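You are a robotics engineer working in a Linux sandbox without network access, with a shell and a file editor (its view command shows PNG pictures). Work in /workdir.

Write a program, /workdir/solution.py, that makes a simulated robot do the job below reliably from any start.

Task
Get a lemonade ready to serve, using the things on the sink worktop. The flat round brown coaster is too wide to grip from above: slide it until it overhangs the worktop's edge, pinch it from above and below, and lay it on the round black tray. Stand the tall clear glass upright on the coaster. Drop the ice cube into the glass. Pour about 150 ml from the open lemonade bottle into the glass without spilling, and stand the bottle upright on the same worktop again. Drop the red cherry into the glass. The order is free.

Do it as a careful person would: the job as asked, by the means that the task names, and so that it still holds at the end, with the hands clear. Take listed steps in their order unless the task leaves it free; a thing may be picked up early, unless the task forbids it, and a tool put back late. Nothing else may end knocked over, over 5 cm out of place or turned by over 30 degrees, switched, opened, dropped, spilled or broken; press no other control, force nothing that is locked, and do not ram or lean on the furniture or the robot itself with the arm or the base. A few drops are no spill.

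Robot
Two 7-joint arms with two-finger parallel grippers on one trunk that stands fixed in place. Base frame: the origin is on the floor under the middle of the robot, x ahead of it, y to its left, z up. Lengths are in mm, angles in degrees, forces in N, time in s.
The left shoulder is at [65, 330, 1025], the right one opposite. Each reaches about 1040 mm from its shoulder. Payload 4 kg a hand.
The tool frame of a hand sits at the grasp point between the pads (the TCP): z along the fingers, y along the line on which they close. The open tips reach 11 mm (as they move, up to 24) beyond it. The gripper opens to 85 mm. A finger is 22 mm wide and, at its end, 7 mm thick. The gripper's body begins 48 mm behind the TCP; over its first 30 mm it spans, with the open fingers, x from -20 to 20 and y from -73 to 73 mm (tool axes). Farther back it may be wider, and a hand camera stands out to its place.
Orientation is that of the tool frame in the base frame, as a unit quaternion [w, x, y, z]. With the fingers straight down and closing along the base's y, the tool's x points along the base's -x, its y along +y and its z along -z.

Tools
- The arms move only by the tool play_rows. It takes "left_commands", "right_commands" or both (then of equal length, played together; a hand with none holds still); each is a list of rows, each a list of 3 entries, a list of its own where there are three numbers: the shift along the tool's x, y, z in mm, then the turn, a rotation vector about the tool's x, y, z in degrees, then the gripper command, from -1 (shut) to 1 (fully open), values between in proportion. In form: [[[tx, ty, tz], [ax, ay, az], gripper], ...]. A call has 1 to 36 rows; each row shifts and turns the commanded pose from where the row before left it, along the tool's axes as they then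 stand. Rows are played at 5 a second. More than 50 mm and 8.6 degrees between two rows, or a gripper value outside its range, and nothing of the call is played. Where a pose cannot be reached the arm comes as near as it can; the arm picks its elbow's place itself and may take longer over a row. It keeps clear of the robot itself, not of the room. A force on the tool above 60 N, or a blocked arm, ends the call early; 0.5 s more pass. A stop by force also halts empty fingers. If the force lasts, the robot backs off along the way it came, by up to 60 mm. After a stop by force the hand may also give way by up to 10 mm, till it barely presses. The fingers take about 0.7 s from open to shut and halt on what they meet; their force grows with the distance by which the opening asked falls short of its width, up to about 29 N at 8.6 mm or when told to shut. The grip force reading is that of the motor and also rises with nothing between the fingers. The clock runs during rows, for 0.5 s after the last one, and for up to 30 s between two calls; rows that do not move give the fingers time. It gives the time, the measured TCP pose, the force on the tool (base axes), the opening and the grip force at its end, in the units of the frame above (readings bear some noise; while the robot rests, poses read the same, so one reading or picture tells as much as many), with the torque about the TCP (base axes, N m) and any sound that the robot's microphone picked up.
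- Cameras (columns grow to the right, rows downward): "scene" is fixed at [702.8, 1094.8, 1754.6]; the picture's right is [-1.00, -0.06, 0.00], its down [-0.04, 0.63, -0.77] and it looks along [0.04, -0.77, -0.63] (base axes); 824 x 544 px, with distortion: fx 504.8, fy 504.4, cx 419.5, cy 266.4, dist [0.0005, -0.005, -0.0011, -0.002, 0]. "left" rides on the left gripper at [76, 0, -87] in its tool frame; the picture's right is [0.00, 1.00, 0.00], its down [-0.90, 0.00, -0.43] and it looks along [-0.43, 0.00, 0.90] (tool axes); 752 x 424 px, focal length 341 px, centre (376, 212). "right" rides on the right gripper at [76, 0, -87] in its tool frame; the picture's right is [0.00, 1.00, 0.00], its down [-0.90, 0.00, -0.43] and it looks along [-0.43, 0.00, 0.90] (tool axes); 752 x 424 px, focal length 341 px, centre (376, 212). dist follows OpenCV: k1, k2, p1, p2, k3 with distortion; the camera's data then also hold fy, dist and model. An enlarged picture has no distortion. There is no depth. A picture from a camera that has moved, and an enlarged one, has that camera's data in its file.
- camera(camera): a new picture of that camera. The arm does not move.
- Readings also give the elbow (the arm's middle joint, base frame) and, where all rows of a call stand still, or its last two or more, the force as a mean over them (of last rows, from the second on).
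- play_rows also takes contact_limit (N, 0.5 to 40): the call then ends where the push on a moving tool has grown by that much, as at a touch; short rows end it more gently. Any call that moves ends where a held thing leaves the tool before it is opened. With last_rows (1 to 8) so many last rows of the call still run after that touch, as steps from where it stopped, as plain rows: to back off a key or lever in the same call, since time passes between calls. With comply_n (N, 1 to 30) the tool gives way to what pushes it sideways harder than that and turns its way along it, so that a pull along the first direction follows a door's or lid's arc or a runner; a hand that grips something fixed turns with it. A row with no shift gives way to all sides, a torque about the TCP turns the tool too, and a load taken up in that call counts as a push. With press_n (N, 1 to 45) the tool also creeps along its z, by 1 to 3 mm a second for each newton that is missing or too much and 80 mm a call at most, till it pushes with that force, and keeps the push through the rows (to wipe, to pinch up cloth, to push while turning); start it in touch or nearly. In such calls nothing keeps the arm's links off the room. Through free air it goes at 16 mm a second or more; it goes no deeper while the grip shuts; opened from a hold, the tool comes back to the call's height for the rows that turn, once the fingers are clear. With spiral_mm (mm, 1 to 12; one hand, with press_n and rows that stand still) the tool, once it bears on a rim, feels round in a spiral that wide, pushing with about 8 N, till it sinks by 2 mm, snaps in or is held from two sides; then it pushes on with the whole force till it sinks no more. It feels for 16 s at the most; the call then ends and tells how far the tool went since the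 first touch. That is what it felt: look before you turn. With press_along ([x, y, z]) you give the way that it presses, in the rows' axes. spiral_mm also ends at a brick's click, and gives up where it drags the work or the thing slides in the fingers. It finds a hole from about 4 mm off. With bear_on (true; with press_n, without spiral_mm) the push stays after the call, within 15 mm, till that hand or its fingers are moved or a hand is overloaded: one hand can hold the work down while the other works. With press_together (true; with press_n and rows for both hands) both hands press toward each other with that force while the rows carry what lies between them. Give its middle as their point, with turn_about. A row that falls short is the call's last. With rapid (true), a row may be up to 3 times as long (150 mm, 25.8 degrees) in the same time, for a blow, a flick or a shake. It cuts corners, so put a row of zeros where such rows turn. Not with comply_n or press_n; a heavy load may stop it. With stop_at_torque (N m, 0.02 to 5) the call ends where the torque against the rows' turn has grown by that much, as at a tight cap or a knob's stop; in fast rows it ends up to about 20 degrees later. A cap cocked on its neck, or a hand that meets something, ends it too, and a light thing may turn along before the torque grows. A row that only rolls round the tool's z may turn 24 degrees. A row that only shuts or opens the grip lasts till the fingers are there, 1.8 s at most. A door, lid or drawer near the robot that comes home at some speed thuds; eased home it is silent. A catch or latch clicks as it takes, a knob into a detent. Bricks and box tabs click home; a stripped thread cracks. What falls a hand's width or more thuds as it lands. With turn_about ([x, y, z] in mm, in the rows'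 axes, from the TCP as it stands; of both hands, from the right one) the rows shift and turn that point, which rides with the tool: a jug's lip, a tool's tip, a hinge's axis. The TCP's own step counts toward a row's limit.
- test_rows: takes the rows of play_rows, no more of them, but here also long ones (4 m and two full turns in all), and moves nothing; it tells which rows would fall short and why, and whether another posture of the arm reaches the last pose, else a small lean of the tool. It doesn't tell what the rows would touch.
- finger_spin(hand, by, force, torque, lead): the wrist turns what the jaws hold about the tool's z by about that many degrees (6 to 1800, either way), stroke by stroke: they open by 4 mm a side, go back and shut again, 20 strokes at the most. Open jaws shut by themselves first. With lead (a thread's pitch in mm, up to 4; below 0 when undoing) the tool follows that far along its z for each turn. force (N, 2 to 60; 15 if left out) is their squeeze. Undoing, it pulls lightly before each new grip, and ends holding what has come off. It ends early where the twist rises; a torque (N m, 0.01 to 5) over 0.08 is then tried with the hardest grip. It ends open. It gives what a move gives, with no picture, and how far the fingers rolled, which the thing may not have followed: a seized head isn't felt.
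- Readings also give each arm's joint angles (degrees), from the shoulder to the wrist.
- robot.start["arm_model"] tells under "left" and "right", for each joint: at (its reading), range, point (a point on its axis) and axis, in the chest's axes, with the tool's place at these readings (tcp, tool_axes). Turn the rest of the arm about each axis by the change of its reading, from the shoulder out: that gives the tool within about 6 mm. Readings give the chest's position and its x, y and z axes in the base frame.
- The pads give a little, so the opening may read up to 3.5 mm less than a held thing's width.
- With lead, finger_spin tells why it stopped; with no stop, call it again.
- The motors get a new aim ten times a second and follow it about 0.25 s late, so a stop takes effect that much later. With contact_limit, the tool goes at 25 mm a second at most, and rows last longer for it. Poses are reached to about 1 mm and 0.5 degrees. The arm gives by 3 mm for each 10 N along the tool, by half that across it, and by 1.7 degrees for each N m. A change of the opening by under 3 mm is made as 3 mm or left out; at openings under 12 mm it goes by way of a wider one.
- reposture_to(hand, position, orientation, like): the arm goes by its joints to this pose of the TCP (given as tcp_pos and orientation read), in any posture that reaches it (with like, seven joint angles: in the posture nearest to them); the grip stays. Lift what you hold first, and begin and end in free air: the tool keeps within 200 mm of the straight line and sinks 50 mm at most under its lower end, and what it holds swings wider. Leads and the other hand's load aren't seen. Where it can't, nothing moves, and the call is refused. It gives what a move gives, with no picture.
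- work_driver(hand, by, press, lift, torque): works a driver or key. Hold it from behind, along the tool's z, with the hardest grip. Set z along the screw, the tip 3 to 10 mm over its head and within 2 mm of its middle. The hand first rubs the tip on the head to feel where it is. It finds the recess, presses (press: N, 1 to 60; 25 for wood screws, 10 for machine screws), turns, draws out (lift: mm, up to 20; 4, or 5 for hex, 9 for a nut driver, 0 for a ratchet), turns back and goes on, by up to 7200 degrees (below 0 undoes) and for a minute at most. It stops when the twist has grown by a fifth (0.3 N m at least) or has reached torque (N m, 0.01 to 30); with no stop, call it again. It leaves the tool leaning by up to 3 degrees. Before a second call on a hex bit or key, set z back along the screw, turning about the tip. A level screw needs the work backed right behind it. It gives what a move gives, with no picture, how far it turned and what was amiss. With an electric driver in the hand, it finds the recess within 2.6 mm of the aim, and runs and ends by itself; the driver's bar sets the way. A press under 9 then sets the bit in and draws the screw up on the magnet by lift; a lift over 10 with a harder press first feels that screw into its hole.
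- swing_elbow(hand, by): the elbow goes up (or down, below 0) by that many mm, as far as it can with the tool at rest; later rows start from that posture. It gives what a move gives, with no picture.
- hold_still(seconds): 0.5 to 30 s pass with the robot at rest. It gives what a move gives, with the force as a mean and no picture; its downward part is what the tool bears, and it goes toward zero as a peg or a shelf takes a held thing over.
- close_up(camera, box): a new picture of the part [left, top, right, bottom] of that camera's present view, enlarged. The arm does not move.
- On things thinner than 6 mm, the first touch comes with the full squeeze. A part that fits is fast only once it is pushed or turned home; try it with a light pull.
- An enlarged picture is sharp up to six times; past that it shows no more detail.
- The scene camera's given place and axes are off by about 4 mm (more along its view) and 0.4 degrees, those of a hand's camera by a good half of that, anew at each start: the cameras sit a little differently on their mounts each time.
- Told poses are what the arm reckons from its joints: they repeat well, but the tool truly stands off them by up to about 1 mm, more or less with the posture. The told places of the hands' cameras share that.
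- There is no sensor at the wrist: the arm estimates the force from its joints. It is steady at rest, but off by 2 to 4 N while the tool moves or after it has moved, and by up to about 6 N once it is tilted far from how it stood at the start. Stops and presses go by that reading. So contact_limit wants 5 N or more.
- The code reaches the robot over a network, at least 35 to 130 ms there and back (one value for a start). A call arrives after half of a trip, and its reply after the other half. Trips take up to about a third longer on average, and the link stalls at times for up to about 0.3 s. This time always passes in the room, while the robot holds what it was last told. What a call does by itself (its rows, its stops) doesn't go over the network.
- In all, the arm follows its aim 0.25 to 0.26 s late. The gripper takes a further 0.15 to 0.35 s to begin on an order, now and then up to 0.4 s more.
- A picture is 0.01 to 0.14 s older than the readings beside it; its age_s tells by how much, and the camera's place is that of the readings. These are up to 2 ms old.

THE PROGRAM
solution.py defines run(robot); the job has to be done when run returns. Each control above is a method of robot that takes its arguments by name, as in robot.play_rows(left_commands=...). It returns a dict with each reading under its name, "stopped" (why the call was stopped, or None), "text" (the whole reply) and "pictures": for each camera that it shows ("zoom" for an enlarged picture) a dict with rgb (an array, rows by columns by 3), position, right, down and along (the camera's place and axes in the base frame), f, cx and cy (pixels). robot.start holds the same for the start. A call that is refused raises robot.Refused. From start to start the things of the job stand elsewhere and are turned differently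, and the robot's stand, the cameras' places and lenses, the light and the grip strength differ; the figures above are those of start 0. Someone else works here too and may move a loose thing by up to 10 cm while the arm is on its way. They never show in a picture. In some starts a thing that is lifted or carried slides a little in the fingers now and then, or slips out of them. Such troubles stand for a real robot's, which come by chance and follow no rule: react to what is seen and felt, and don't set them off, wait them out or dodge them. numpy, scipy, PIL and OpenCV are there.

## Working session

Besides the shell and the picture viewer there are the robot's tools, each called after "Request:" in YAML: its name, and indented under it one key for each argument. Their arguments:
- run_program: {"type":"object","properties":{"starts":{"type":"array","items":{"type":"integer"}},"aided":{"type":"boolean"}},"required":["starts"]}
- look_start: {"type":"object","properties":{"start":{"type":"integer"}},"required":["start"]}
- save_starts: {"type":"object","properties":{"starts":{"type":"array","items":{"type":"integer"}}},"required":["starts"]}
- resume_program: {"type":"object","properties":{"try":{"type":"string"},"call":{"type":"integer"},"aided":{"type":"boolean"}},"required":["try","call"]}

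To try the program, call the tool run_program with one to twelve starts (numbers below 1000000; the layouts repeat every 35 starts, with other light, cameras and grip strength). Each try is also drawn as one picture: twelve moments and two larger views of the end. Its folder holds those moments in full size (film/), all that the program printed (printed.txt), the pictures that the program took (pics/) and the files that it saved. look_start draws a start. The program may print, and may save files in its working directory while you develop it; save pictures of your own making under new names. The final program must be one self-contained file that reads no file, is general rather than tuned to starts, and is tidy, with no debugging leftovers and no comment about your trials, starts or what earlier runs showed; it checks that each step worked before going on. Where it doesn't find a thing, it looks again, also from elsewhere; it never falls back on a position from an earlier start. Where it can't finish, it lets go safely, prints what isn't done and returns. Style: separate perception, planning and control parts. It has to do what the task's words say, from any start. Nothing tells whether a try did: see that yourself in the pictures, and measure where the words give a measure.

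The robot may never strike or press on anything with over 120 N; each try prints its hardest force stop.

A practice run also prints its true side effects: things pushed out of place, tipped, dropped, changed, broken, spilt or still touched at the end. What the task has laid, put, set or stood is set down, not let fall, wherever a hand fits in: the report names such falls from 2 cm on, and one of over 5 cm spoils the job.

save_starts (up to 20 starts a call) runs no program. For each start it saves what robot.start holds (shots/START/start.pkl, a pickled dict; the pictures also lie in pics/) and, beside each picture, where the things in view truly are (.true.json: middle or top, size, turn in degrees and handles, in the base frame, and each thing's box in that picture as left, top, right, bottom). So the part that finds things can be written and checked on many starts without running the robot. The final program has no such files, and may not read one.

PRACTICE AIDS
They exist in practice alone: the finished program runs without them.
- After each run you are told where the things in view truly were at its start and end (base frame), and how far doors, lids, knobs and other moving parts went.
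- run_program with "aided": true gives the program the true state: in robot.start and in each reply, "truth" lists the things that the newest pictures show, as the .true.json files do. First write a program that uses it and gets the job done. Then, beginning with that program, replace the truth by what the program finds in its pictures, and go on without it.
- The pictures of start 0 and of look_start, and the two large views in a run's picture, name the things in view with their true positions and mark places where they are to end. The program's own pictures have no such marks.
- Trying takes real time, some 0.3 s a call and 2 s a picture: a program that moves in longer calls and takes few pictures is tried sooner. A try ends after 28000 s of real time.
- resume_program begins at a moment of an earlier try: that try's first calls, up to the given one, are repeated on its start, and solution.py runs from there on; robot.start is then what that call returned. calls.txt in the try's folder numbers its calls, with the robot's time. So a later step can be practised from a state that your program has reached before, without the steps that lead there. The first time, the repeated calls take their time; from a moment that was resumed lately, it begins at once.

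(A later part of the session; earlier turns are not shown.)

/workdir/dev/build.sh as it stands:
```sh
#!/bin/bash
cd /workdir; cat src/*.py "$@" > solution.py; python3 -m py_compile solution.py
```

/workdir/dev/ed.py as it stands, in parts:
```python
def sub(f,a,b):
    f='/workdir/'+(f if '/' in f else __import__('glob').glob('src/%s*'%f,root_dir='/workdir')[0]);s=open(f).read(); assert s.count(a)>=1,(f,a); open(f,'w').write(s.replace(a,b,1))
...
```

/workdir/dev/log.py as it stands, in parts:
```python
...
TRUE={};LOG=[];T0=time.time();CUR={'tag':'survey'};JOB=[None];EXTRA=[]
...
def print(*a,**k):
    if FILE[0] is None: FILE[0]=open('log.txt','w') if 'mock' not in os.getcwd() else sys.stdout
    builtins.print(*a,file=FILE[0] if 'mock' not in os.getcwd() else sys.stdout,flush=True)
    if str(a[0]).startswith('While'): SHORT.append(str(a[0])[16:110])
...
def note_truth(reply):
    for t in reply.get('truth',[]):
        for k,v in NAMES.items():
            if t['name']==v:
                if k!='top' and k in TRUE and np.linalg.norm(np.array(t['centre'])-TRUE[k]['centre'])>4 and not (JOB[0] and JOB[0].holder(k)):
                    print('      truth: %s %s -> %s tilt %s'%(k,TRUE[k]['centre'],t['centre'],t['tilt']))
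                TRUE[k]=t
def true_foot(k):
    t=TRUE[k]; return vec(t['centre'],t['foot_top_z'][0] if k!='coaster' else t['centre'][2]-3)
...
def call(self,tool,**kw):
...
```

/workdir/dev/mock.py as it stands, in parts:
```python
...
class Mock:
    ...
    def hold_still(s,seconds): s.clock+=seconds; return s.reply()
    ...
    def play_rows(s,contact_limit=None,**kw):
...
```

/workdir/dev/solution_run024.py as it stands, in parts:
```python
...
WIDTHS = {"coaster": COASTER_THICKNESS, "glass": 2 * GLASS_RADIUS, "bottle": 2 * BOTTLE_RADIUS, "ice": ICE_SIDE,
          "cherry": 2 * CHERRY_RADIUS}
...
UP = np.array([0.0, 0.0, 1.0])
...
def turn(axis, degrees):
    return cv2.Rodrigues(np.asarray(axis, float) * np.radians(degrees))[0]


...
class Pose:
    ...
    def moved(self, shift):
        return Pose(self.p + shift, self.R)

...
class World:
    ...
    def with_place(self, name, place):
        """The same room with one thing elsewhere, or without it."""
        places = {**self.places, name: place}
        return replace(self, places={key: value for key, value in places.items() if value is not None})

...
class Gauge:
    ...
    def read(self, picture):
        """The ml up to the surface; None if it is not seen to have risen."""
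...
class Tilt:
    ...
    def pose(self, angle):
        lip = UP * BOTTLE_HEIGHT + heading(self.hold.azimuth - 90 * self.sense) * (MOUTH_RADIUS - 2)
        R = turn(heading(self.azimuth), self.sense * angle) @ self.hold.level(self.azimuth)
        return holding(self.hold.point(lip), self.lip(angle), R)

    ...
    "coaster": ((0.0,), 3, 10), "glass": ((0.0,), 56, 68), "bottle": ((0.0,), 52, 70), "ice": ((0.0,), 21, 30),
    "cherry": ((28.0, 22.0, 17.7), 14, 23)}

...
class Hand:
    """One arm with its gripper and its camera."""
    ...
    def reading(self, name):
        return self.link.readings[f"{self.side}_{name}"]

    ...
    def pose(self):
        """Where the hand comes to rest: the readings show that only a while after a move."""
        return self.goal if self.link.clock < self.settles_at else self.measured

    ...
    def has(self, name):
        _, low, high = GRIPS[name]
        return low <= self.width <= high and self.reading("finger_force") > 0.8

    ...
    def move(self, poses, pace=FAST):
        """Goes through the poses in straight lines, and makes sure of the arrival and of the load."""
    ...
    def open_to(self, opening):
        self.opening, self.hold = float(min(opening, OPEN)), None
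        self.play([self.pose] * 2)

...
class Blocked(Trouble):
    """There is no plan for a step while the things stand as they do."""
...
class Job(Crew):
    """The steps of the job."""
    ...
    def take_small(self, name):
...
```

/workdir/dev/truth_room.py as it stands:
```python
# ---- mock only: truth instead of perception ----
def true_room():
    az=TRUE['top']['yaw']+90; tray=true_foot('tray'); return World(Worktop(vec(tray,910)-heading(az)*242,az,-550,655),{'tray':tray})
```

```bash
cd /workdir; cat dev/ed.py; python - <<'E'
import sys;sys.path.insert(0,'dev')
from ed import *
sub('40','''"cherry": ((28.0, 22.0, 17.7), 14, 23)}''','''"cherry": ((28.0, 22.0, 16.1), 17.0, 21.3)}''')
sub('40','''        return low <= self.width <= high and self.reading("finger_force") > 0.8''','''        return low <= self.width <= high''')
E
cat > dev/exp8.py <<'E'

def quick_world(self):
    note_truth(self.link.call('camera',camera='scene'))
    w=true_room()
    for k in WIDTHS:
        if k in TRUE: w=w.with_place(k,true_foot(k))
    self.world=replace(w,clutter=[(true_foot(k),60.,280.) for k in('spray','soap') if k in TRUE],ice_yaw=TRUE['ice']['yaw']%90 if 'ice' in TRUE else 0)
def stair(self,hold):
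    out=[];base=self.pose
    for i in range(30):
        self.move([Pose(base.p,turn(UP,[0,-20,-40,-20,0,20,40,20][i%8])@base.R)])
        for o in (28,22,16.1): self.open_to(o)
        out.append('%.1f/%.0f'%(self.width,self.reading('finger_force')))
        self.open_to(36)
    print('cherry W',' '.join(out))
    self.open_to(60);self.move([self.pose.moved(UP*100)]);raise Blocked('done')
def work(self):
    quick_world(self);Hand.take=stair
    for name in('cherry',):
      for _ in range(3):
        try: self.take_small(name)
        except Blocked: break
        except (Trouble,LookupError) as e: print('While trying to exp',e)
    return []
Job.work=work
E
dev/build.sh dev/log.py dev/truth_room.py dev/exp8.py; cat runs/01[3-9]*/log.txt runs/02[0-4]*/log.txt | grep "^While" | sed 's/[0-9]\+/N/g' | cut -c17-130 | sort | uniq -c | sort -rn
```

```text
def sub(f,a,b):
    f='/workdir/'+(f if '/' in f else __import__('glob').glob('src/%s*'%f,root_dir='/workdir')[0]);s=open(f).read(); assert s.count(a)>=1,(f,a); open(f,'w').write(s.replace(a,b,1))
def cut(f,a,b,new):
    f='/workdir/'+(f if '/' in f else __import__('glob').glob('src/%s*'%f,root_dir='/workdir')[0]);s=open(f).read(); i=s.index(a); j=s.index(b,i) if b else len(s); open(f,'w').write(s[:i]+new+s[j:])
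     19 pour the lemonade: no way was found to tip the bottle over the glass and watch it.
     11 stand the glass on the coaster: no way was found to take the glass.
     11 stand the bottle on the worktop: the right hand has no way to go on.
      6 lay the coaster on the tray: the coaster is not in sight.
      6 drop the cherry into the glass: the fingers shut to N mm and did not hold the cherry.
      4 pour the lemonade: the right hand has no way to go on.
      4 pour the lemonade: the glass is not in sight.
      2 pour the lemonade: reposture_to was refused: it found no way there; nothing moved.
      2 lay the coaster on the tray: the glass was in the way.
      2 lay the coaster on the tray: the coaster or something near it is not where it was.
      2 drop the ice into the glass: the ice or something near it is not where it was.
      2 drop the ice into the glass: the ice is not in sight.
      2 drop the cherry into the glass: the cherry or something near it is not where it was.
      2 drop the cherry into the glass: the cherry is not in sight.
      1 stand the glass on the coaster: the coaster is not in sight.
      1 stand the bottle on the worktop: the bottle met nothing to stand on.
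      1 pour the lemonade: the bottle is not in sight.
      1 lay the coaster on the tray: the right hand was stopped: its load is gone.
      1 lay the coaster on the tray: the left hand was stopped: stopped in row N (left hand): the arm was blocked (arm nea
      1 lay the coaster on the tray: reposture_to was refused: it found no way there; nothing moved.
      1 lay the coaster on the tray: no way was found to take the coaster.
      1 drop the ice into the glass: the fingers shut to N mm and did not hold the ice.
      1 drop the ice into the glass: reposture_to was refused: it found no way there; nothing moved.
      1 drop the cherry into the glass: the right hand was stopped: stopped in row N (right hand): the held thing left thecat: 'runs/01[3-9]*/log.txt': No such file or directory
```

Request:
run_program:
  starts: [168,159,169,171,117,167]
  aided: true

```text
start 168: the program ran to its end; ended at 195 s after 164 calls; force stops 0; side effects: none; picture: runs/028_start168/film.png
truly, at the start (base frame, mm): coaster middle [660.0, -407.0, 913.0], turned -118.0 degrees; round tray middle [770.0, 0.0, 922.0], turned 180.0 degrees; tall glass middle [732.0, -284.0, 985.0], turned 98.0 degrees; ice cube middle [761.0, 373.0, 922.0], turned 60.0 degrees; lemonade bottle middle [613.0, 320.0, 1026.0], turned 104.0 degrees; right sink unit worktop top [838.0, 40.0, 910.0], turned -90.0 degrees; cocktail cherry middle [610.0, -180.0, 919.0], turned 180.0 degrees
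truly, at the end (base frame, mm): coaster middle [660.0, -407.0, 913.0], turned -118.0 degrees; round tray middle [770.0, 0.0, 922.0], turned 180.0 degrees; tall glass middle [732.0, -284.0, 985.0], turned 98.0 degrees; ice cube middle [761.0, 373.0, 922.0], turned 60.0 degrees; lemonade bottle middle [613.0, 320.0, 1026.0], turned 104.0 degrees; right sink unit worktop top [838.0, 40.0, 910.0], turned -90.0 degrees; cocktail cherry middle [609.0, -183.0, 919.0], turned -178.0 degrees; spray bottle middle [1038.0, -160.0, 1045.0], turned -120.0 degrees
truly, parts that move: sink unit cupboard door turns from 0 (shut) to 94 (open) degrees: 0 at the start, 0 to 0 on the way, 0 at the end
UNDONE; []; ml 0; clock 195

start 159: the program ran to its end; ended at 208 s after 164 calls; force stops 0; side effects: none; picture: runs/028_start159/film.png
truly, at the start (base frame, mm): coaster middle [693.0, -416.0, 913.0], turned -68.0 degrees; round tray middle [770.0, 50.0, 922.0], turned 180.0 degrees; tall glass middle [726.0, -202.0, 985.0], turned 54.0 degrees; ice cube middle [702.0, 481.0, 922.0], turned -59.0 degrees; lemonade bottle middle [843.0, 520.0, 1026.0], turned 53.0 degrees; right sink unit worktop top [838.0, 90.0, 910.0], turned -90.0 degrees; cocktail cherry middle [610.0, -130.0, 919.0], turned 180.0 degrees
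truly, at the end (base frame, mm): coaster middle [693.0, -416.0, 913.0], turned -68.0 degrees; round tray middle [770.0, 50.0, 922.0], turned 180.0 degrees; tall glass middle [726.0, -202.0, 985.0], turned 54.0 degrees; ice cube middle [702.0, 481.0, 922.0], turned -59.0 degrees; lemonade bottle middle [843.0, 520.0, 1026.0], turned 53.0 degrees; right sink unit worktop top [838.0, 90.0, 910.0], turned -90.0 degrees; cocktail cherry middle [613.0, -129.0, 919.0], turned -180.0 degrees; spray bottle middle [1038.0, -110.0, 1045.0], turned -120.0 degrees
truly, parts that move: sink unit cupboard door turns from 0 (shut) to 94 (open) degrees: 0 at the start, 0 to 0 on the way, 0 at the end
UNDONE; []; ml 0; clock 208

start 169: the program ran to its end; ended at 241 s after 163 calls; force stops 0; side effects: cherry broken; picture: runs/028_start169/film.png
truly, at the start (base frame, mm): coaster middle [635.0, -285.0, 913.0], turned 19.0 degrees; round tray middle [720.0, 100.0, 922.0], turned 180.0 degrees; tall glass middle [855.0, -259.0, 985.0], turned -81.0 degrees; ice cube middle [686.0, 351.0, 922.0], turned 6.0 degrees; lemonade bottle middle [535.0, 403.0, 1026.0], turned -11.0 degrees; right sink unit worktop top [788.0, 140.0, 910.0], turned -90.0 degrees; cocktail cherry middle [560.0, -80.0, 919.0], turned 180.0 degrees
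truly, at the end (base frame, mm): coaster middle [635.0, -285.0, 913.0], turned 19.0 degrees; round tray middle [720.0, 100.0, 922.0], turned 180.0 degrees; tall glass middle [855.0, -259.0, 985.0], turned -81.0 degrees; ice cube middle [686.0, 351.0, 922.0], turned 6.0 degrees; lemonade bottle middle [535.0, 403.0, 1026.0], turned -11.0 degrees; right sink unit worktop top [788.0, 140.0, 910.0], turned -90.0 degrees; cocktail cherry middle [558.0, -83.0, 919.0], turned 178.0 degrees; spray bottle middle [988.0, -60.0, 1045.0], turned -120.0 degrees
truly, parts that move: spray bottle trigger turns from 0 (shut) to 20 (open) degrees: -0 at the start, -0 to -0 on the way, -0 at the end; sink unit cupboard door turns from 0 (shut) to 94 (open) degrees: 0 at the start, 0 to 0 on the way, 0 at the end
UNDONE; []; ml 0; clock 241

start 171: the program ran to its end; ended at 236 s after 165 calls; force stops 0; side effects: none; picture: runs/028_start171/film.png
truly, at the start (base frame, mm): coaster middle [558.0, -341.0, 913.0], turned 15.0 degrees; round tray middle [720.0, 50.0, 922.0], turned 180.0 degrees; tall glass middle [921.0, -336.0, 985.0], turned -173.0 degrees; ice cube middle [764.0, 382.0, 922.0], turned 78.0 degrees; lemonade bottle middle [746.0, 490.0, 1026.0], turned -162.0 degrees; right sink unit worktop top [788.0, 90.0, 910.0], turned -90.0 degrees; cocktail cherry middle [560.0, -130.0, 919.0], turned 180.0 degrees
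truly, at the end (base frame, mm): coaster middle [558.0, -341.0, 913.0], turned 15.0 degrees; round tray middle [720.0, 50.0, 922.0], turned 180.0 degrees; tall glass middle [921.0, -336.0, 985.0], turned -173.0 degrees; ice cube middle [764.0, 382.0, 922.0], turned 78.0 degrees; lemonade bottle middle [746.0, 490.0, 1026.0], turned -162.0 degrees; right sink unit worktop top [788.0, 90.0, 910.0], turned -90.0 degrees; cocktail cherry middle [556.0, -130.0, 919.0], turned -178.0 degrees; spray bottle middle [988.0, -110.0, 1045.0], turned -120.0 degrees
truly, parts that move: spray bottle trigger turns from 0 (shut) to 20 (open) degrees: -0 at the start, -0 to -0 on the way, -0 at the end; sink unit cupboard door turns from 0 (shut) to 94 (open) degrees: 0 at the start, 0 to 0 on the way, 0 at the end
UNDONE; []; ml 0; clock 236

start 117: the program ran to its end; ended at 245 s after 164 calls; force stops 0; side effects: none; picture: runs/028_start117/film.png
truly, at the start (base frame, mm): coaster middle [530.0, -494.0, 913.0], turned 156.0 degrees; round tray middle [720.0, -50.0, 922.0], turned 180.0 degrees; tall glass middle [810.0, -497.0, 985.0], turned 59.0 degrees; ice cube middle [600.0, 199.0, 922.0], turned 101.0 degrees; lemonade bottle middle [709.0, 437.0, 1026.0], turned 177.0 degrees; right sink unit worktop top [788.0, -9.0, 910.0], turned -90.0 degrees; cocktail cherry middle [560.0, -230.0, 919.0], turned -180.0 degrees
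truly, at the end (base frame, mm): coaster middle [530.0, -494.0, 913.0], turned 156.0 degrees; round tray middle [720.0, -50.0, 922.0], turned 180.0 degrees; tall glass middle [810.0, -497.0, 985.0], turned 59.0 degrees; ice cube middle [600.0, 199.0, 922.0], turned 101.0 degrees; lemonade bottle middle [709.0, 437.0, 1026.0], turned 177.0 degrees; right sink unit worktop top [788.0, -9.0, 910.0], turned -90.0 degrees; cocktail cherry middle [558.0, -231.0, 919.0], turned 178.0 degrees; spray bottle middle [988.0, -209.0, 1045.0], turned -120.0 degrees
truly, parts that move: spray bottle trigger turns from 0 (shut) to 20 (open) degrees: -0 at the start, -0 to -0 on the way, -0 at the end; sink unit cupboard door turns from 0 (shut) to 94 (open) degrees: 0 at the start, 0 to 0 on the way, 0 at the end
UNDONE; []; ml 0; clock 245

start 167: the program ran to its end; ended at 213 s after 164 calls; force stops 0; side effects: none; picture: runs/028_start167/film.png
truly, at the start (base frame, mm): coaster middle [717.0, -257.0, 913.0], turned 175.0 degrees; round tray middle [720.0, 150.0, 922.0], turned 180.0 degrees; tall glass middle [764.0, -136.0, 985.0], turned 1.0 degrees; ice cube middle [781.0, 419.0, 922.0], turned 116.0 degrees; lemonade bottle middle [619.0, 602.0, 1026.0], turned -28.0 degrees; right sink unit worktop top [788.0, 190.0, 910.0], turned -90.0 degrees; cocktail cherry middle [560.0, -30.0, 919.0], turned 180.0 degrees
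truly, at the end (base frame, mm): coaster middle [717.0, -257.0, 913.0], turned 175.0 degrees; round tray middle [720.0, 150.0, 922.0], turned 180.0 degrees; tall glass middle [764.0, -136.0, 985.0], turned 1.0 degrees; ice cube middle [781.0, 419.0, 922.0], turned 116.0 degrees; lemonade bottle middle [619.0, 602.0, 1026.0], turned -28.0 degrees; right sink unit worktop top [788.0, 190.0, 910.0], turned -90.0 degrees; cocktail cherry middle [558.0, -32.0, 919.0], turned 178.0 degrees; spray bottle middle [988.0, -10.0, 1045.0], turned -120.0 degrees
truly, parts that move: sink unit cupboard door turns from 0 (shut) to 94 (open) degrees: 0 at the start, 0 to 0 on the way, 0 at the end
UNDONE; []; ml 0; clock 213
```

```bash
cd /workdir; grep -h "^cherry W\|While" runs/028_start*/log.txt
```

```text
cherry W 19.4/11 19.4/11 19.4/11 19.4/12 19.4/12 18.6/11 19.4/11 18.6/13 19.4/12 19.4/12 19.4/11 19.4/11 19.4/11 18.6/11 19.4/11 18.6/12 19.4/12 18.6/13 19.4/11 19.4/11 19.4/11 18.6/11 19.4/12 18.6/11 19.4/12 18.6/13 19.4/11 19.4/11 19.4/11 18.6/12
cherry W 19.6/10 18.8/7 19.6/10 18.8/7 19.6/10 18.8/8 19.3/10 18.8/7 19.6/11 18.8/7 19.6/10 18.8/8 19.6/10 18.8/8 19.3/10 18.8/8 19.6/10 18.8/8 19.6/10 18.8/8 19.6/10 19.3/8 19.3/10 18.8/8 19.6/10 18.8/8 19.6/10 18.8/7 19.6/10 19.3/8
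cherry W 19.0/14 18.4/13 18.7/14 18.4/11 18.7/11 18.4/10 18.7/14 18.0/10 18.7/11 18.4/10 18.7/11 18.4/10 18.7/10 18.0/11 19.0/11 18.0/11 18.7/11 18.4/10 18.7/11 18.4/10 18.7/11 18.0/10 19.0/11 18.0/12 18.4/11 18.0/7 18.7/12 18.0/7 18.4/10 18.0/7
cherry W 19.2/7 19.6/10 18.8/8 19.6/10 18.8/9 19.6/10 19.2/8 19.6/9 18.8/8 19.6/9 18.8/8 19.6/10 18.8/8 19.6/9 19.2/8 19.6/9 18.8/8 19.6/10 18.8/9 19.6/9 18.8/8 19.6/10 19.2/8 19.6/9 18.8/8 19.6/10 18.8/8 19.6/10 18.8/8 19.6/10
cherry W 18.4/10 18.8/10 18.8/11 18.4/11 18.0/11 18.8/10 18.0/8 18.8/12 18.4/8 18.4/12 18.8/10 18.4/10 18.0/10 18.4/10 18.0/8 18.4/10 18.0/8 18.4/12 18.4/13 18.4/10 17.6/16 18.8/9 18.0/8 18.4/15 18.0/9 18.4/9 18.4/10 18.4/9 19.6/0 16.8/2
cherry W 19.2/13 18.4/12 19.2/12 18.4/12 19.2/12 18.9/11 19.2/12 18.9/13 19.2/12 18.4/13 19.2/12 18.4/12 19.2/12 18.9/11 19.2/11 18.9/12 19.2/11 18.4/12 19.2/12 18.4/12 19.2/13 18.9/10 19.2/12 18.9/11 19.2/12 18.4/12 18.9/12 18.4/8 18.9/12 18.4/11
```

```bash
cd /workdir; sed -i 's/(28,22,16.1)/(28,22,17.0)/' dev/exp8.py; dev/build.sh dev/log.py dev/truth_room.py dev/exp8.py
```

```text
(no output)
```

Request:
run_program:
  starts: [168,159,169,171,117,167,163,116]
  aided: true

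```text
start 168: the program ran to its end; ended at 193 s after 164 calls; force stops 0; side effects: none; picture: runs/029_start168/film.png
truly, at the start (base frame, mm): coaster middle [660.0, -407.0, 913.0], turned -118.0 degrees; round tray middle [770.0, 0.0, 922.0], turned 180.0 degrees; tall glass middle [732.0, -284.0, 985.0], turned 98.0 degrees; ice cube middle [761.0, 373.0, 922.0], turned 60.0 degrees; lemonade bottle middle [613.0, 320.0, 1026.0], turned 104.0 degrees; right sink unit worktop top [838.0, 40.0, 910.0], turned -90.0 degrees; cocktail cherry middle [610.0, -180.0, 919.0], turned 180.0 degrees
truly, at the end (base frame, mm): coaster middle [660.0, -407.0, 913.0], turned -118.0 degrees; round tray middle [770.0, 0.0, 922.0], turned 180.0 degrees; tall glass middle [732.0, -284.0, 985.0], turned 98.0 degrees; ice cube middle [761.0, 373.0, 922.0], turned 60.0 degrees; lemonade bottle middle [613.0, 320.0, 1026.0], turned 104.0 degrees; right sink unit worktop top [838.0, 40.0, 910.0], turned -90.0 degrees; cocktail cherry middle [609.0, -183.0, 919.0], turned -179.0 degrees; spray bottle middle [1038.0, -160.0, 1045.0], turned -120.0 degrees
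truly, parts that move: sink unit cupboard door turns from 0 (shut) to 94 (open) degrees: 0 at the start, 0 to 0 on the way, 0 at the end
UNDONE; []; ml 0; clock 193

start 159: the program ran to its end; ended at 204 s after 163 calls; force stops 0; side effects: none; picture: runs/029_start159/film.png
truly, at the start (base frame, mm): coaster middle [693.0, -416.0, 913.0], turned -68.0 degrees; round tray middle [770.0, 50.0, 922.0], turned 180.0 degrees; tall glass middle [726.0, -202.0, 985.0], turned 54.0 degrees; ice cube middle [702.0, 481.0, 922.0], turned -59.0 degrees; lemonade bottle middle [843.0, 520.0, 1026.0], turned 53.0 degrees; right sink unit worktop top [838.0, 90.0, 910.0], turned -90.0 degrees; cocktail cherry middle [610.0, -130.0, 919.0], turned 180.0 degrees
truly, at the end (base frame, mm): coaster middle [693.0, -416.0, 913.0], turned -68.0 degrees; round tray middle [770.0, 50.0, 922.0], turned 180.0 degrees; tall glass middle [726.0, -202.0, 985.0], turned 54.0 degrees; ice cube middle [702.0, 481.0, 922.0], turned -59.0 degrees; lemonade bottle middle [843.0, 520.0, 1026.0], turned 53.0 degrees; right sink unit worktop top [838.0, 90.0, 910.0], turned -90.0 degrees; cocktail cherry middle [612.0, -130.0, 919.0], turned -180.0 degrees; spray bottle middle [1038.0, -110.0, 1045.0], turned -120.0 degrees
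truly, parts that move: sink unit cupboard door turns from 0 (shut) to 94 (open) degrees: 0 at the start, 0 to 0 on the way, 0 at the end
UNDONE; []; ml 0; clock 204

start 169: the program ran to its end; ended at 234 s after 163 calls; force stops 0; side effects: cherry broken; picture: runs/029_start169/film.png
truly, at the start (base frame, mm): coaster middle [635.0, -285.0, 913.0], turned 19.0 degrees; round tray middle [720.0, 100.0, 922.0], turned 180.0 degrees; tall glass middle [855.0, -259.0, 985.0], turned -81.0 degrees; ice cube middle [686.0, 351.0, 922.0], turned 6.0 degrees; lemonade bottle middle [535.0, 403.0, 1026.0], turned -11.0 degrees; right sink unit worktop top [788.0, 140.0, 910.0], turned -90.0 degrees; cocktail cherry middle [560.0, -80.0, 919.0], turned 180.0 degrees
truly, at the end (base frame, mm): coaster middle [635.0, -285.0, 913.0], turned 19.0 degrees; round tray middle [720.0, 100.0, 922.0], turned 180.0 degrees; tall glass middle [855.0, -259.0, 985.0], turned -81.0 degrees; ice cube middle [686.0, 351.0, 922.0], turned 6.0 degrees; lemonade bottle middle [535.0, 403.0, 1026.0], turned -11.0 degrees; right sink unit worktop top [788.0, 140.0, 910.0], turned -90.0 degrees; cocktail cherry middle [557.0, -84.0, 919.0], turned -176.0 degrees; spray bottle middle [988.0, -60.0, 1045.0], turned -120.0 degrees
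truly, parts that move: spray bottle trigger turns from 0 (shut) to 20 (open) degrees: -0 at the start, -0 to -0 on the way, -0 at the end; sink unit cupboard door turns from 0 (shut) to 94 (open) degrees: 0 at the start, 0 to 0 on the way, 0 at the end
UNDONE; []; ml 0; clock 234

start 171: the program ran to its end; ended at 232 s after 164 calls; force stops 0; side effects: cherry broken; picture: runs/029_start171/film.png
truly, at the start (base frame, mm): coaster middle [558.0, -341.0, 913.0], turned 15.0 degrees; round tray middle [720.0, 50.0, 922.0], turned 180.0 degrees; tall glass middle [921.0, -336.0, 985.0], turned -173.0 degrees; ice cube middle [764.0, 382.0, 922.0], turned 78.0 degrees; lemonade bottle middle [746.0, 490.0, 1026.0], turned -162.0 degrees; right sink unit worktop top [788.0, 90.0, 910.0], turned -90.0 degrees; cocktail cherry middle [560.0, -130.0, 919.0], turned 180.0 degrees
truly, at the end (base frame, mm): coaster middle [558.0, -341.0, 913.0], turned 15.0 degrees; round tray middle [720.0, 50.0, 922.0], turned 180.0 degrees; tall glass middle [921.0, -336.0, 985.0], turned -173.0 degrees; ice cube middle [764.0, 382.0, 922.0], turned 78.0 degrees; lemonade bottle middle [746.0, 490.0, 1026.0], turned -162.0 degrees; right sink unit worktop top [788.0, 90.0, 910.0], turned -90.0 degrees; cocktail cherry middle [557.0, -130.0, 919.0], turned -179.0 degrees; spray bottle middle [988.0, -110.0, 1045.0], turned -120.0 degrees
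truly, parts that move: spray bottle trigger turns from 0 (shut) to 20 (open) degrees: -0 at the start, -0 to -0 on the way, -0 at the end; sink unit cupboard door turns from 0 (shut) to 94 (open) degrees: 0 at the start, 0 to 0 on the way, 0 at the end
UNDONE; []; ml 0; clock 232

start 117: the program ran to its end; ended at 244 s after 164 calls; force stops 0; side effects: none; picture: runs/029_start117/film.png
truly, at the start (base frame, mm): coaster middle [530.0, -494.0, 913.0], turned 156.0 degrees; round tray middle [720.0, -50.0, 922.0], turned 180.0 degrees; tall glass middle [810.0, -497.0, 985.0], turned 59.0 degrees; ice cube middle [600.0, 199.0, 922.0], turned 101.0 degrees; lemonade bottle middle [709.0, 437.0, 1026.0], turned 177.0 degrees; right sink unit worktop top [788.0, -9.0, 910.0], turned -90.0 degrees; cocktail cherry middle [560.0, -230.0, 919.0], turned -180.0 degrees
truly, at the end (base frame, mm): coaster middle [530.0, -494.0, 913.0], turned 156.0 degrees; round tray middle [720.0, -50.0, 922.0], turned 180.0 degrees; tall glass middle [810.0, -497.0, 985.0], turned 59.0 degrees; ice cube middle [600.0, 199.0, 922.0], turned 101.0 degrees; lemonade bottle middle [709.0, 437.0, 1026.0], turned 177.0 degrees; right sink unit worktop top [788.0, -9.0, 910.0], turned -90.0 degrees; cocktail cherry middle [558.0, -231.0, 919.0], turned 176.0 degrees; spray bottle middle [988.0, -209.0, 1045.0], turned -120.0 degrees
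truly, parts that move: spray bottle trigger turns from 0 (shut) to 20 (open) degrees: -0 at the start, -0 to -0 on the way, -0 at the end; sink unit cupboard door turns from 0 (shut) to 94 (open) degrees: 0 at the start, 0 to 0 on the way, 0 at the end
UNDONE; []; ml 0; clock 244

start 167: the program ran to its end; ended at 216 s after 163 calls; force stops 0; side effects: none; picture: runs/029_start167/film.png
truly, at the start (base frame, mm): coaster middle [717.0, -257.0, 913.0], turned 175.0 degrees; round tray middle [720.0, 150.0, 922.0], turned 180.0 degrees; tall glass middle [764.0, -136.0, 985.0], turned 1.0 degrees; ice cube middle [781.0, 419.0, 922.0], turned 116.0 degrees; lemonade bottle middle [619.0, 602.0, 1026.0], turned -28.0 degrees; right sink unit worktop top [788.0, 190.0, 910.0], turned -90.0 degrees; cocktail cherry middle [560.0, -30.0, 919.0], turned 180.0 degrees
truly, at the end (base frame, mm): coaster middle [717.0, -257.0, 913.0], turned 175.0 degrees; round tray middle [720.0, 150.0, 922.0], turned 180.0 degrees; tall glass middle [764.0, -136.0, 985.0], turned 1.0 degrees; ice cube middle [781.0, 419.0, 922.0], turned 116.0 degrees; lemonade bottle middle [619.0, 602.0, 1026.0], turned -28.0 degrees; right sink unit worktop top [788.0, 190.0, 910.0], turned -90.0 degrees; cocktail cherry middle [559.0, -31.0, 919.0], turned 179.0 degrees; spray bottle middle [988.0, -10.0, 1045.0], turned -120.0 degrees
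truly, parts that move: sink unit cupboard door turns from 0 (shut) to 94 (open) degrees: 0 at the start, 0 to 0 on the way, 0 at the end
UNDONE; []; ml 0; clock 215

start 163: the program ran to its end; ended at 243 s after 165 calls; force stops 0; side effects: cherry broken; picture: runs/029_start163/film.png
truly, at the start (base frame, mm): coaster middle [780.0, -370.0, 913.0], turned 38.0 degrees; round tray middle [720.0, 0.0, 922.0], turned 180.0 degrees; tall glass middle [968.0, -298.0, 985.0], turned -161.0 degrees; ice cube middle [765.0, 324.0, 922.0], turned -132.0 degrees; lemonade bottle middle [661.0, 454.0, 1026.0], turned 122.0 degrees; right sink unit worktop top [788.0, 40.0, 910.0], turned -90.0 degrees; cocktail cherry middle [560.0, -180.0, 919.0], turned 180.0 degrees
truly, at the end (base frame, mm): coaster middle [780.0, -370.0, 913.0], turned 38.0 degrees; round tray middle [720.0, 0.0, 922.0], turned 180.0 degrees; tall glass middle [968.0, -298.0, 985.0], turned -161.0 degrees; ice cube middle [765.0, 324.0, 922.0], turned -132.0 degrees; lemonade bottle middle [661.0, 454.0, 1026.0], turned 122.0 degrees; right sink unit worktop top [788.0, 40.0, 910.0], turned -90.0 degrees; cocktail cherry middle [558.0, -181.0, 919.0], turned 179.0 degrees; spray bottle middle [988.0, -160.0, 1045.0], turned -120.0 degrees
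truly, parts that move: sink unit cupboard door turns from 0 (shut) to 94 (open) degrees: 0 at the start, 0 to 0 on the way, 0 at the end
UNDONE; []; ml 0; clock 243

start 116: the program ran to its end; ended at 230 s after 164 calls; force stops 0; side effects: none; picture: runs/029_start116/film.png
truly, at the start (base frame, mm): coaster middle [799.0, -464.0, 913.0], turned 12.0 degrees; round tray middle [820.0, 0.0, 922.0], turned 180.0 degrees; tall glass middle [865.0, -249.0, 985.0], turned 100.0 degrees; ice cube middle [739.0, 350.0, 922.0], turned -103.0 degrees; lemonade bottle middle [661.0, 484.0, 1026.0], turned 39.0 degrees; right sink unit worktop top [888.0, 40.0, 910.0], turned -90.0 degrees; cocktail cherry middle [660.0, -180.0, 919.0], turned 180.0 degrees
truly, at the end (base frame, mm): coaster middle [799.0, -464.0, 913.0], turned 12.0 degrees; round tray middle [820.0, 0.0, 922.0], turned 180.0 degrees; tall glass middle [865.0, -249.0, 985.0], turned 100.0 degrees; ice cube middle [739.0, 350.0, 922.0], turned -103.0 degrees; lemonade bottle middle [661.0, 484.0, 1026.0], turned 39.0 degrees; right sink unit worktop top [888.0, 40.0, 910.0], turned -90.0 degrees; cocktail cherry middle [662.0, -181.0, 919.0], turned 178.0 degrees; spray bottle middle [1088.0, -160.0, 1045.0], turned -120.0 degrees
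truly, parts that move: sink unit cupboard door turns from 0 (shut) to 94 (open) degrees: 0 at the start, 0 to 0 on the way, 0 at the end
UNDONE; []; ml 0; clock 230
```

```bash
cd /workdir; grep "^cherry W\|While" runs/029_start*/log.txt | sed 's/runs.029_//; s/.log.txt:cherry W//'
```

```text
start116 19.5/7 19.2/6 19.2/9 19.2/9 19.5/9 18.9/6 19.5/10 18.4/13 19.5/8 19.2/6 19.5/9 19.2/6 19.5/8 18.9/5 19.5/7 18.9/5 19.5/8 19.2/6 19.5/9 19.2/6 19.5/9 18.9/6 19.5/7 18.9/5 19.5/9 19.2/6 19.2/10 19.2/6 19.5/10 18.9/6
start117 19.4/9 19.4/16 19.4/7 19.4/8 19.4/11 18.6/9 19.8/7 19.4/6 19.4/10 19.4/9 19.4/10 19.4/11 19.8/8 19.4/6 19.8/10 18.6/7 19.4/10 19.4/10 19.8/6 19.4/7 19.8/9 18.6/7 19.8/9 18.6/6 19.4/11 19.4/8 19.4/11 19.4/9 19.8/9 18.6/7
start159 19.6/7 18.8/6 19.6/7 18.8/7 19.6/7 19.3/7 19.6/7 19.3/6 19.6/7 18.8/6 19.6/7 18.8/6 19.6/7 19.3/6 19.6/7 19.3/7 19.6/7 18.8/6 19.6/7 18.8/6 19.6/7 19.3/6 19.6/6 19.3/6 19.6/7 18.8/6 19.6/7 18.8/6 19.6/7 19.3/6
start163 19.5/9 19.2/7 19.5/9 18.9/7 19.2/12 18.9/5 19.2/9 18.2/8 19.2/9 18.9/9 19.2/7 18.9/6 19.2/10 18.2/7 19.2/10 18.2/7 19.2/9 18.9/8 19.5/7 18.9/6 19.2/11 18.9/5 19.2/10 16.6/0 16.6/0 17.3/2 17.6/24 17.3/0 17.3/0 16.6/0
start167 19.7/12 19.0/10 19.7/9 19.0/8 19.0/10 18.4/8 19.0/10 18.4/8 19.0/10 18.7/8 19.0/10 18.7/7 19.0/8 18.4/7 19.0/10 18.4/6 19.0/9 18.7/7 19.0/10 18.7/7 19.0/9 18.4/8 19.0/10 18.4/6 19.0/11 18.7/8 19.0/10 18.7/7 19.0/8 18.4/6
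start168 19.2/5 19.6/7 18.8/5 19.6/8 19.2/5 19.6/7 19.6/6 19.6/7 19.2/5 19.6/7 18.8/5 19.6/8 19.2/5 19.6/8 19.6/6 19.6/7 19.2/5 19.6/7 18.8/5 19.6/8 19.2/6 19.6/7 19.2/5 19.6/7 19.2/5 19.6/7 19.2/5 19.6/8 19.2/6 19.6/7
start169 20.4/0 17.6/0 18.0/6 17.6/1 17.2/0 17.6/1 17.6/3 17.6/1 16.8/1 17.2/1 16.8/0 17.2/0 16.8/0 17.2/0 18.0/2 16.8/1 16.8/0 16.8/0 16.8/0 16.8/0 16.8/0 16.8/1 17.6/2 17.2/0 17.2/0 17.2/0 17.2/0 17.2/0 17.2/0 17.2/0
start171 19.2/16 18.9/6 19.2/15 18.9/6 19.2/9 18.9/8 19.5/6 18.9/6 19.2/9 18.4/8 19.5/7 18.4/6 19.2/6 18.9/6 19.2/10 18.9/8 19.2/6 18.4/6 19.5/7 18.4/6 19.2/10 20.8/0 17.3/1 17.3/0 17.6/1 17.9/1 18.9/6 17.6/2 17.6/0 16.8/0
```

```bash
cd /workdir; python - <<'E'
s=open('dev/exp8.py').read()
i=s.index('def stair');j=s.index('def work')
s=s[:i]+'''def stair(self,hold):
    R=self.link.robot;k=self.side+'_';base=self.pose;az=[0,60,-60,30,-30,0,60,-60]
    def rd(r): self.link.readings=r;return r['clock'],r[k+'gripper_width'],r[k+'finger_force']
    def to(o,n=1,shift=0):
        return rd(R.play_rows(**{k+'commands':[[[shift*(-1)**i,0,0],[0,0,0],2*o/85-1] for i in range(n)]}))
    def width(W):
        for o in np.arange(W+0.6,5,-0.5):
            to(o+4.5,3);_,w,f=to(o,5)
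            if f>0.9 and w>o+0.1: return w
    to(28);W=width(20.5)
    for i in range(72):
        c='ABCD'[i%4];o=W-2.2
        to(W+12,3);t0=to(W+2,3)[0] if c!='D' else self.link.clock
        a=to(o) if c=='A' else to(o,8,0.3 if c=='C' else 0)
        b=rd(R.hold_still(seconds=1.0));bad=b[1]<o+0.75 or b[2]<1 or b[2]>14
        print('cherry T',c,'%.1f'%W,'%.1f'%(a[0]-t0),'%.1f/%.1f %.1f/%.1f'%(a[1],a[2],b[1],b[2]),'BAD' if bad else '')
        if bad:
            az.pop(0)
            if not az: break
            self.opening=40;to(40,2)
            try: self.move([Pose(base.p,turn(UP,az[0])@base.R)])
            except Trouble: pass
            W=width(21.5)
            if W is None: break
    self.open_to(60);self.move([self.pose.moved(UP*100)]);raise Blocked('done')
'''+s[j:]
open('dev/exp9.py','w').write(s)
E
dev/build.sh dev/log.py dev/truth_room.py dev/exp9.py
```

```text
(no output)
```

Request:
run_program:
  starts: [168,169,171,117,167,163]
  aided: true

```text
start 168: the program ran to its end; ended at 498 s after 294 calls; force stops 0; side effects: none; picture: runs/030_start168/film.png
truly, at the start (base frame, mm): coaster middle [660.0, -407.0, 913.0], turned -118.0 degrees; round tray middle [770.0, 0.0, 922.0], turned 180.0 degrees; tall glass middle [732.0, -284.0, 985.0], turned 98.0 degrees; ice cube middle [761.0, 373.0, 922.0], turned 60.0 degrees; lemonade bottle middle [613.0, 320.0, 1026.0], turned 104.0 degrees; right sink unit worktop top [838.0, 40.0, 910.0], turned -90.0 degrees; cocktail cherry middle [610.0, -180.0, 919.0], turned 180.0 degrees
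truly, at the end (base frame, mm): coaster middle [660.0, -407.0, 913.0], turned -118.0 degrees; round tray middle [770.0, 0.0, 922.0], turned 180.0 degrees; tall glass middle [732.0, -284.0, 985.0], turned 98.0 degrees; ice cube middle [761.0, 373.0, 922.0], turned 60.0 degrees; lemonade bottle middle [613.0, 320.0, 1026.0], turned 104.0 degrees; right sink unit worktop top [838.0, 40.0, 910.0], turned -90.0 degrees; cocktail cherry middle [609.0, -182.0, 919.0], turned -177.0 degrees; spray bottle middle [1038.0, -160.0, 1045.0], turned -120.0 degrees
truly, parts that move: sink unit cupboard door turns from 0 (shut) to 94 (open) degrees: 0 at the start, 0 to 0 on the way, 0 at the end
UNDONE; []; ml 0; clock 498

start 169: the program ran to its end; ended at 665 s after 371 calls; force stops 0; side effects: cherry broken; picture: runs/030_start169/film.png
truly, at the start (base frame, mm): coaster middle [635.0, -285.0, 913.0], turned 19.0 degrees; round tray middle [720.0, 100.0, 922.0], turned 180.0 degrees; tall glass middle [855.0, -259.0, 985.0], turned -81.0 degrees; ice cube middle [686.0, 351.0, 922.0], turned 6.0 degrees; lemonade bottle middle [535.0, 403.0, 1026.0], turned -11.0 degrees; right sink unit worktop top [788.0, 140.0, 910.0], turned -90.0 degrees; cocktail cherry middle [560.0, -80.0, 919.0], turned 180.0 degrees
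truly, at the end (base frame, mm): coaster middle [635.0, -285.0, 913.0], turned 19.0 degrees; round tray middle [720.0, 100.0, 922.0], turned 180.0 degrees; tall glass middle [855.0, -259.0, 985.0], turned -81.0 degrees; ice cube middle [686.0, 351.0, 922.0], turned 6.0 degrees; lemonade bottle middle [535.0, 403.0, 1026.0], turned -11.0 degrees; right sink unit worktop top [788.0, 140.0, 910.0], turned -90.0 degrees; cocktail cherry middle [557.0, -85.0, 919.0], turned 177.0 degrees; spray bottle middle [988.0, -60.0, 1045.0], turned -120.0 degrees
truly, parts that move: spray bottle trigger turns from 0 (shut) to 20 (open) degrees: -0 at the start, -0 to -0 on the way, -0 at the end; sink unit cupboard door turns from 0 (shut) to 94 (open) degrees: 0 at the start, 0 to 0 on the way, 0 at the end
UNDONE; []; ml 0; clock 665

start 171: the program ran to its end; ended at 836 s after 476 calls; force stops 0; side effects: cherry broken; picture: runs/030_start171/film.png
truly, at the start (base frame, mm): coaster middle [558.0, -341.0, 913.0], turned 15.0 degrees; round tray middle [720.0, 50.0, 922.0], turned 180.0 degrees; tall glass middle [921.0, -336.0, 985.0], turned -173.0 degrees; ice cube middle [764.0, 382.0, 922.0], turned 78.0 degrees; lemonade bottle middle [746.0, 490.0, 1026.0], turned -162.0 degrees; right sink unit worktop top [788.0, 90.0, 910.0], turned -90.0 degrees; cocktail cherry middle [560.0, -130.0, 919.0], turned 180.0 degrees
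truly, at the end (base frame, mm): coaster middle [558.0, -341.0, 913.0], turned 15.0 degrees; round tray middle [720.0, 50.0, 922.0], turned 180.0 degrees; tall glass middle [921.0, -336.0, 985.0], turned -173.0 degrees; ice cube middle [764.0, 382.0, 922.0], turned 78.0 degrees; lemonade bottle middle [746.0, 490.0, 1026.0], turned -162.0 degrees; right sink unit worktop top [788.0, 90.0, 910.0], turned -90.0 degrees; cocktail cherry middle [562.0, -128.0, 919.0], turned 174.0 degrees; spray bottle middle [988.0, -110.0, 1045.0], turned -120.0 degrees
truly, parts that move: spray bottle trigger turns from 0 (shut) to 20 (open) degrees: -0 at the start, -0 to -0 on the way, -0 at the end; sink unit cupboard door turns from 0 (shut) to 94 (open) degrees: 0 at the start, 0 to 0 on the way, 0 at the end
UNDONE; []; ml 0; clock 836

start 117: the program ran to its end; ended at 553 s after 295 calls; force stops 0; side effects: none; picture: runs/030_start117/film.png
truly, at the start (base frame, mm): coaster middle [530.0, -494.0, 913.0], turned 156.0 degrees; round tray middle [720.0, -50.0, 922.0], turned 180.0 degrees; tall glass middle [810.0, -497.0, 985.0], turned 59.0 degrees; ice cube middle [600.0, 199.0, 922.0], turned 101.0 degrees; lemonade bottle middle [709.0, 437.0, 1026.0], turned 177.0 degrees; right sink unit worktop top [788.0, -9.0, 910.0], turned -90.0 degrees; cocktail cherry middle [560.0, -230.0, 919.0], turned -180.0 degrees
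truly, at the end (base frame, mm): coaster middle [530.0, -494.0, 913.0], turned 156.0 degrees; round tray middle [720.0, -50.0, 922.0], turned 180.0 degrees; tall glass middle [810.0, -497.0, 985.0], turned 59.0 degrees; ice cube middle [600.0, 199.0, 922.0], turned 101.0 degrees; lemonade bottle middle [709.0, 437.0, 1026.0], turned 177.0 degrees; right sink unit worktop top [788.0, -9.0, 910.0], turned -90.0 degrees; cocktail cherry middle [562.0, -231.0, 919.0], turned -170.0 degrees; spray bottle middle [988.0, -209.0, 1045.0], turned -120.0 degrees
truly, parts that move: spray bottle trigger turns from 0 (shut) to 20 (open) degrees: -0 at the start, -0 to -0 on the way, -0 at the end; sink unit cupboard door turns from 0 (shut) to 94 (open) degrees: 0 at the start, 0 to 0 on the way, 0 at the end
UNDONE; []; ml 0; clock 553

start 167: the program ran to its end; ended at 646 s after 359 calls; force stops 0; side effects: cherry broken; picture: runs/030_start167/film.png
truly, at the start (base frame, mm): coaster middle [717.0, -257.0, 913.0], turned 175.0 degrees; round tray middle [720.0, 150.0, 922.0], turned 180.0 degrees; tall glass middle [764.0, -136.0, 985.0], turned 1.0 degrees; ice cube middle [781.0, 419.0, 922.0], turned 116.0 degrees; lemonade bottle middle [619.0, 602.0, 1026.0], turned -28.0 degrees; right sink unit worktop top [788.0, 190.0, 910.0], turned -90.0 degrees; cocktail cherry middle [560.0, -30.0, 919.0], turned 180.0 degrees
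truly, at the end (base frame, mm): coaster middle [717.0, -257.0, 913.0], turned 175.0 degrees; round tray middle [720.0, 150.0, 922.0], turned 180.0 degrees; tall glass middle [764.0, -136.0, 985.0], turned 1.0 degrees; ice cube middle [781.0, 419.0, 922.0], turned 116.0 degrees; lemonade bottle middle [619.0, 602.0, 1026.0], turned -28.0 degrees; right sink unit worktop top [788.0, 190.0, 910.0], turned -90.0 degrees; cocktail cherry middle [557.0, -32.0, 919.0], turned -174.0 degrees; spray bottle middle [988.0, -10.0, 1045.0], turned -120.0 degrees
truly, parts that move: sink unit cupboard door turns from 0 (shut) to 94 (open) degrees: 0 at the start, 0 to 0 on the way, 0 at the end
UNDONE; []; ml 0; clock 646

start 163: the program ran to its end; ended at 675 s after 372 calls; force stops 0; side effects: cherry broken; picture: runs/030_start163/film.png
truly, at the start (base frame, mm): coaster middle [780.0, -370.0, 913.0], turned 38.0 degrees; round tray middle [720.0, 0.0, 922.0], turned 180.0 degrees; tall glass middle [968.0, -298.0, 985.0], turned -161.0 degrees; ice cube middle [765.0, 324.0, 922.0], turned -132.0 degrees; lemonade bottle middle [661.0, 454.0, 1026.0], turned 122.0 degrees; right sink unit worktop top [788.0, 40.0, 910.0], turned -90.0 degrees; cocktail cherry middle [560.0, -180.0, 919.0], turned 180.0 degrees
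truly, at the end (base frame, mm): coaster middle [780.0, -370.0, 913.0], turned 38.0 degrees; round tray middle [720.0, 0.0, 922.0], turned 180.0 degrees; tall glass middle [968.0, -298.0, 985.0], turned -161.0 degrees; ice cube middle [765.0, 324.0, 922.0], turned -132.0 degrees; lemonade bottle middle [661.0, 454.0, 1026.0], turned 122.0 degrees; right sink unit worktop top [788.0, 40.0, 910.0], turned -90.0 degrees; cocktail cherry middle [561.0, -179.0, 919.0], turned -153.0 degrees; spray bottle middle [988.0, -160.0, 1045.0], turned -120.0 degrees
truly, parts that move: sink unit cupboard door turns from 0 (shut) to 94 (open) degrees: 0 at the start, 0 to 0 on the way, 0 at the end
UNDONE; []; ml 0; clock 675
```

```bash
cd /workdir; grep "BAD\|While" runs/030_start*/log.txt | sed 's/runs.030_//; s/.log.txt:cherry T//'; cat runs/030_start*/log.txt | grep "^cherry T" | python -c "
import sys,numpy as np,collections
D=collections.defaultdict(list)
for l in sys.stdin:
    p=l.split();D[p[2]].append((float(p[4]),float(p[5].split('/')[1]),float(p[6].split('/')[1]),'BAD' in l))
for c,v in sorted(D.items()):
    v=np.array(v);g=v[v[:,3]==0];print(c,len(v),'bad',v[:,3].sum(),'dur',np.percentile(g[:,0],[0,50,100]),'f1',np.percentile(g[:,1],[0,10,50,90,100]),'f2',np.percentile(g[:,2],[0,10,50,90,100]))
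"
```

```text
start163 D 20.5 2.5 18.2/0.2 18.2/0.1 BAD
start163 D 19.2 2.1 17.3/0.0 17.3/0.1 BAD
start163 A 18.2 1.9 14.4/19.0 16.3/0.1 BAD
start167 D 20.7 2.4 22.1/0.1 18.4/1.3 BAD
start167 D 19.0 2.6 16.3/0.1 16.3/0.0 BAD
start167 C 19.0 2.4 16.3/0.1 16.7/0.8 BAD
start169 A 20.0 2.0 17.6/0.0 18.0/0.0 BAD
start169 C 18.8 2.4 15.2/0.1 18.4/0.2 BAD
start169 C 18.0 2.4 17.6/0.1 16.0/0.0 BAD
start171 D 20.3 2.3 18.4/1.3 18.4/2.2 BAD
start171 A 20.0 2.3 18.9/9.4 17.9/0.0 BAD
start171 D 18.4 3.0 16.0/0.0 16.3/0.3 BAD
start171 B 16.8 2.9 24.0/0.1 15.2/0.1 BAD
start171 A 14.4 1.4 13.6/8.8 12.8/33.0 BAD
start171 A 13.1 2.0 17.6/0.2 19.5/0.2 BAD
A 108 bad 5.0 dur [0.9 1.3 1.9] f1 [ 2.7  3.4  4.2  8.1 16.2] f2 [2.4  3.4  4.2  8.26 9.2 ]
B 108 bad 1.0 dur [2.1 2.3 2.9] f1 [2.5 3.4 4.3 6.2 7.6] f2 [3.   3.36 4.4  5.7  7.9 ]
C 108 bad 3.0 dur [2.1 2.4 2.9] f1 [ 2.8   3.4   4.3   8.06 37.1 ] f2 [2.9  3.4  4.3  8.06 9.3 ]
D 108 bad 6.0 dur [2.  2.6 3. ] f1 [3.   3.3  4.25 5.49 8.  ] f2 [2.8 3.4 4.2 5.5 8.2]
```

```bash
cd /workdir; python - <<'E'
s=open('dev/exp9.py').read()
i=s.index('    for i in range(72)');j=s.index("        print('cherry T'")
s=s[:i]+'''    for i in range(130):
        c='EA'[i%2];o=W-3.3
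        to(W+6);t0=to(W-0.2 if c=='E' else W+1.7)[0]
        a=b=to(o)
        if a[2]<4 or a[2]>11: b=rd(R.hold_still(seconds=1.0))
        bad=b[1]<o+0.9 or b[2]<1.5 or b[2]>20
'''+s[j:]
open('dev/exp9.py','w').write(s)
E
dev/build.sh dev/log.py dev/truth_room.py dev/exp9.py
cat > dev/grip_stats.sh <<'E'
grep "BAD\|While" runs/$1_start*/log.txt | sed 's/runs.0.._//; s/.log.txt:cherry T//'; for f in runs/$1_start*; do grep "^cherry T" $f/log.txt | python -c "
import sys,numpy as np,collections
D=collections.defaultdict(list)
for l in sys.stdin:
    p=l.split();D[p[2]].append((float(p[4]),float(p[5].split('/')[1]),float(p[6].split('/')[1]),'BAD' in l,float(p[6].split('/')[0]),float(p[3])))
for c,v in sorted(D.items()):
    v=np.array(v);g=v[v[:,3]==0];print('$f'[-3:],c,len(v),'bad',v[:,3].sum(),'dur',np.percentile(g[:,0],[0,50,100]).round(1),'f',np.percentile(g[:,2],[0,10,50,90,100]).round(1),'W',g[0,5],g[-1,5],'w',g[0,4],g[-1,4])
"; done; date
E
```

```text
(no output)
```

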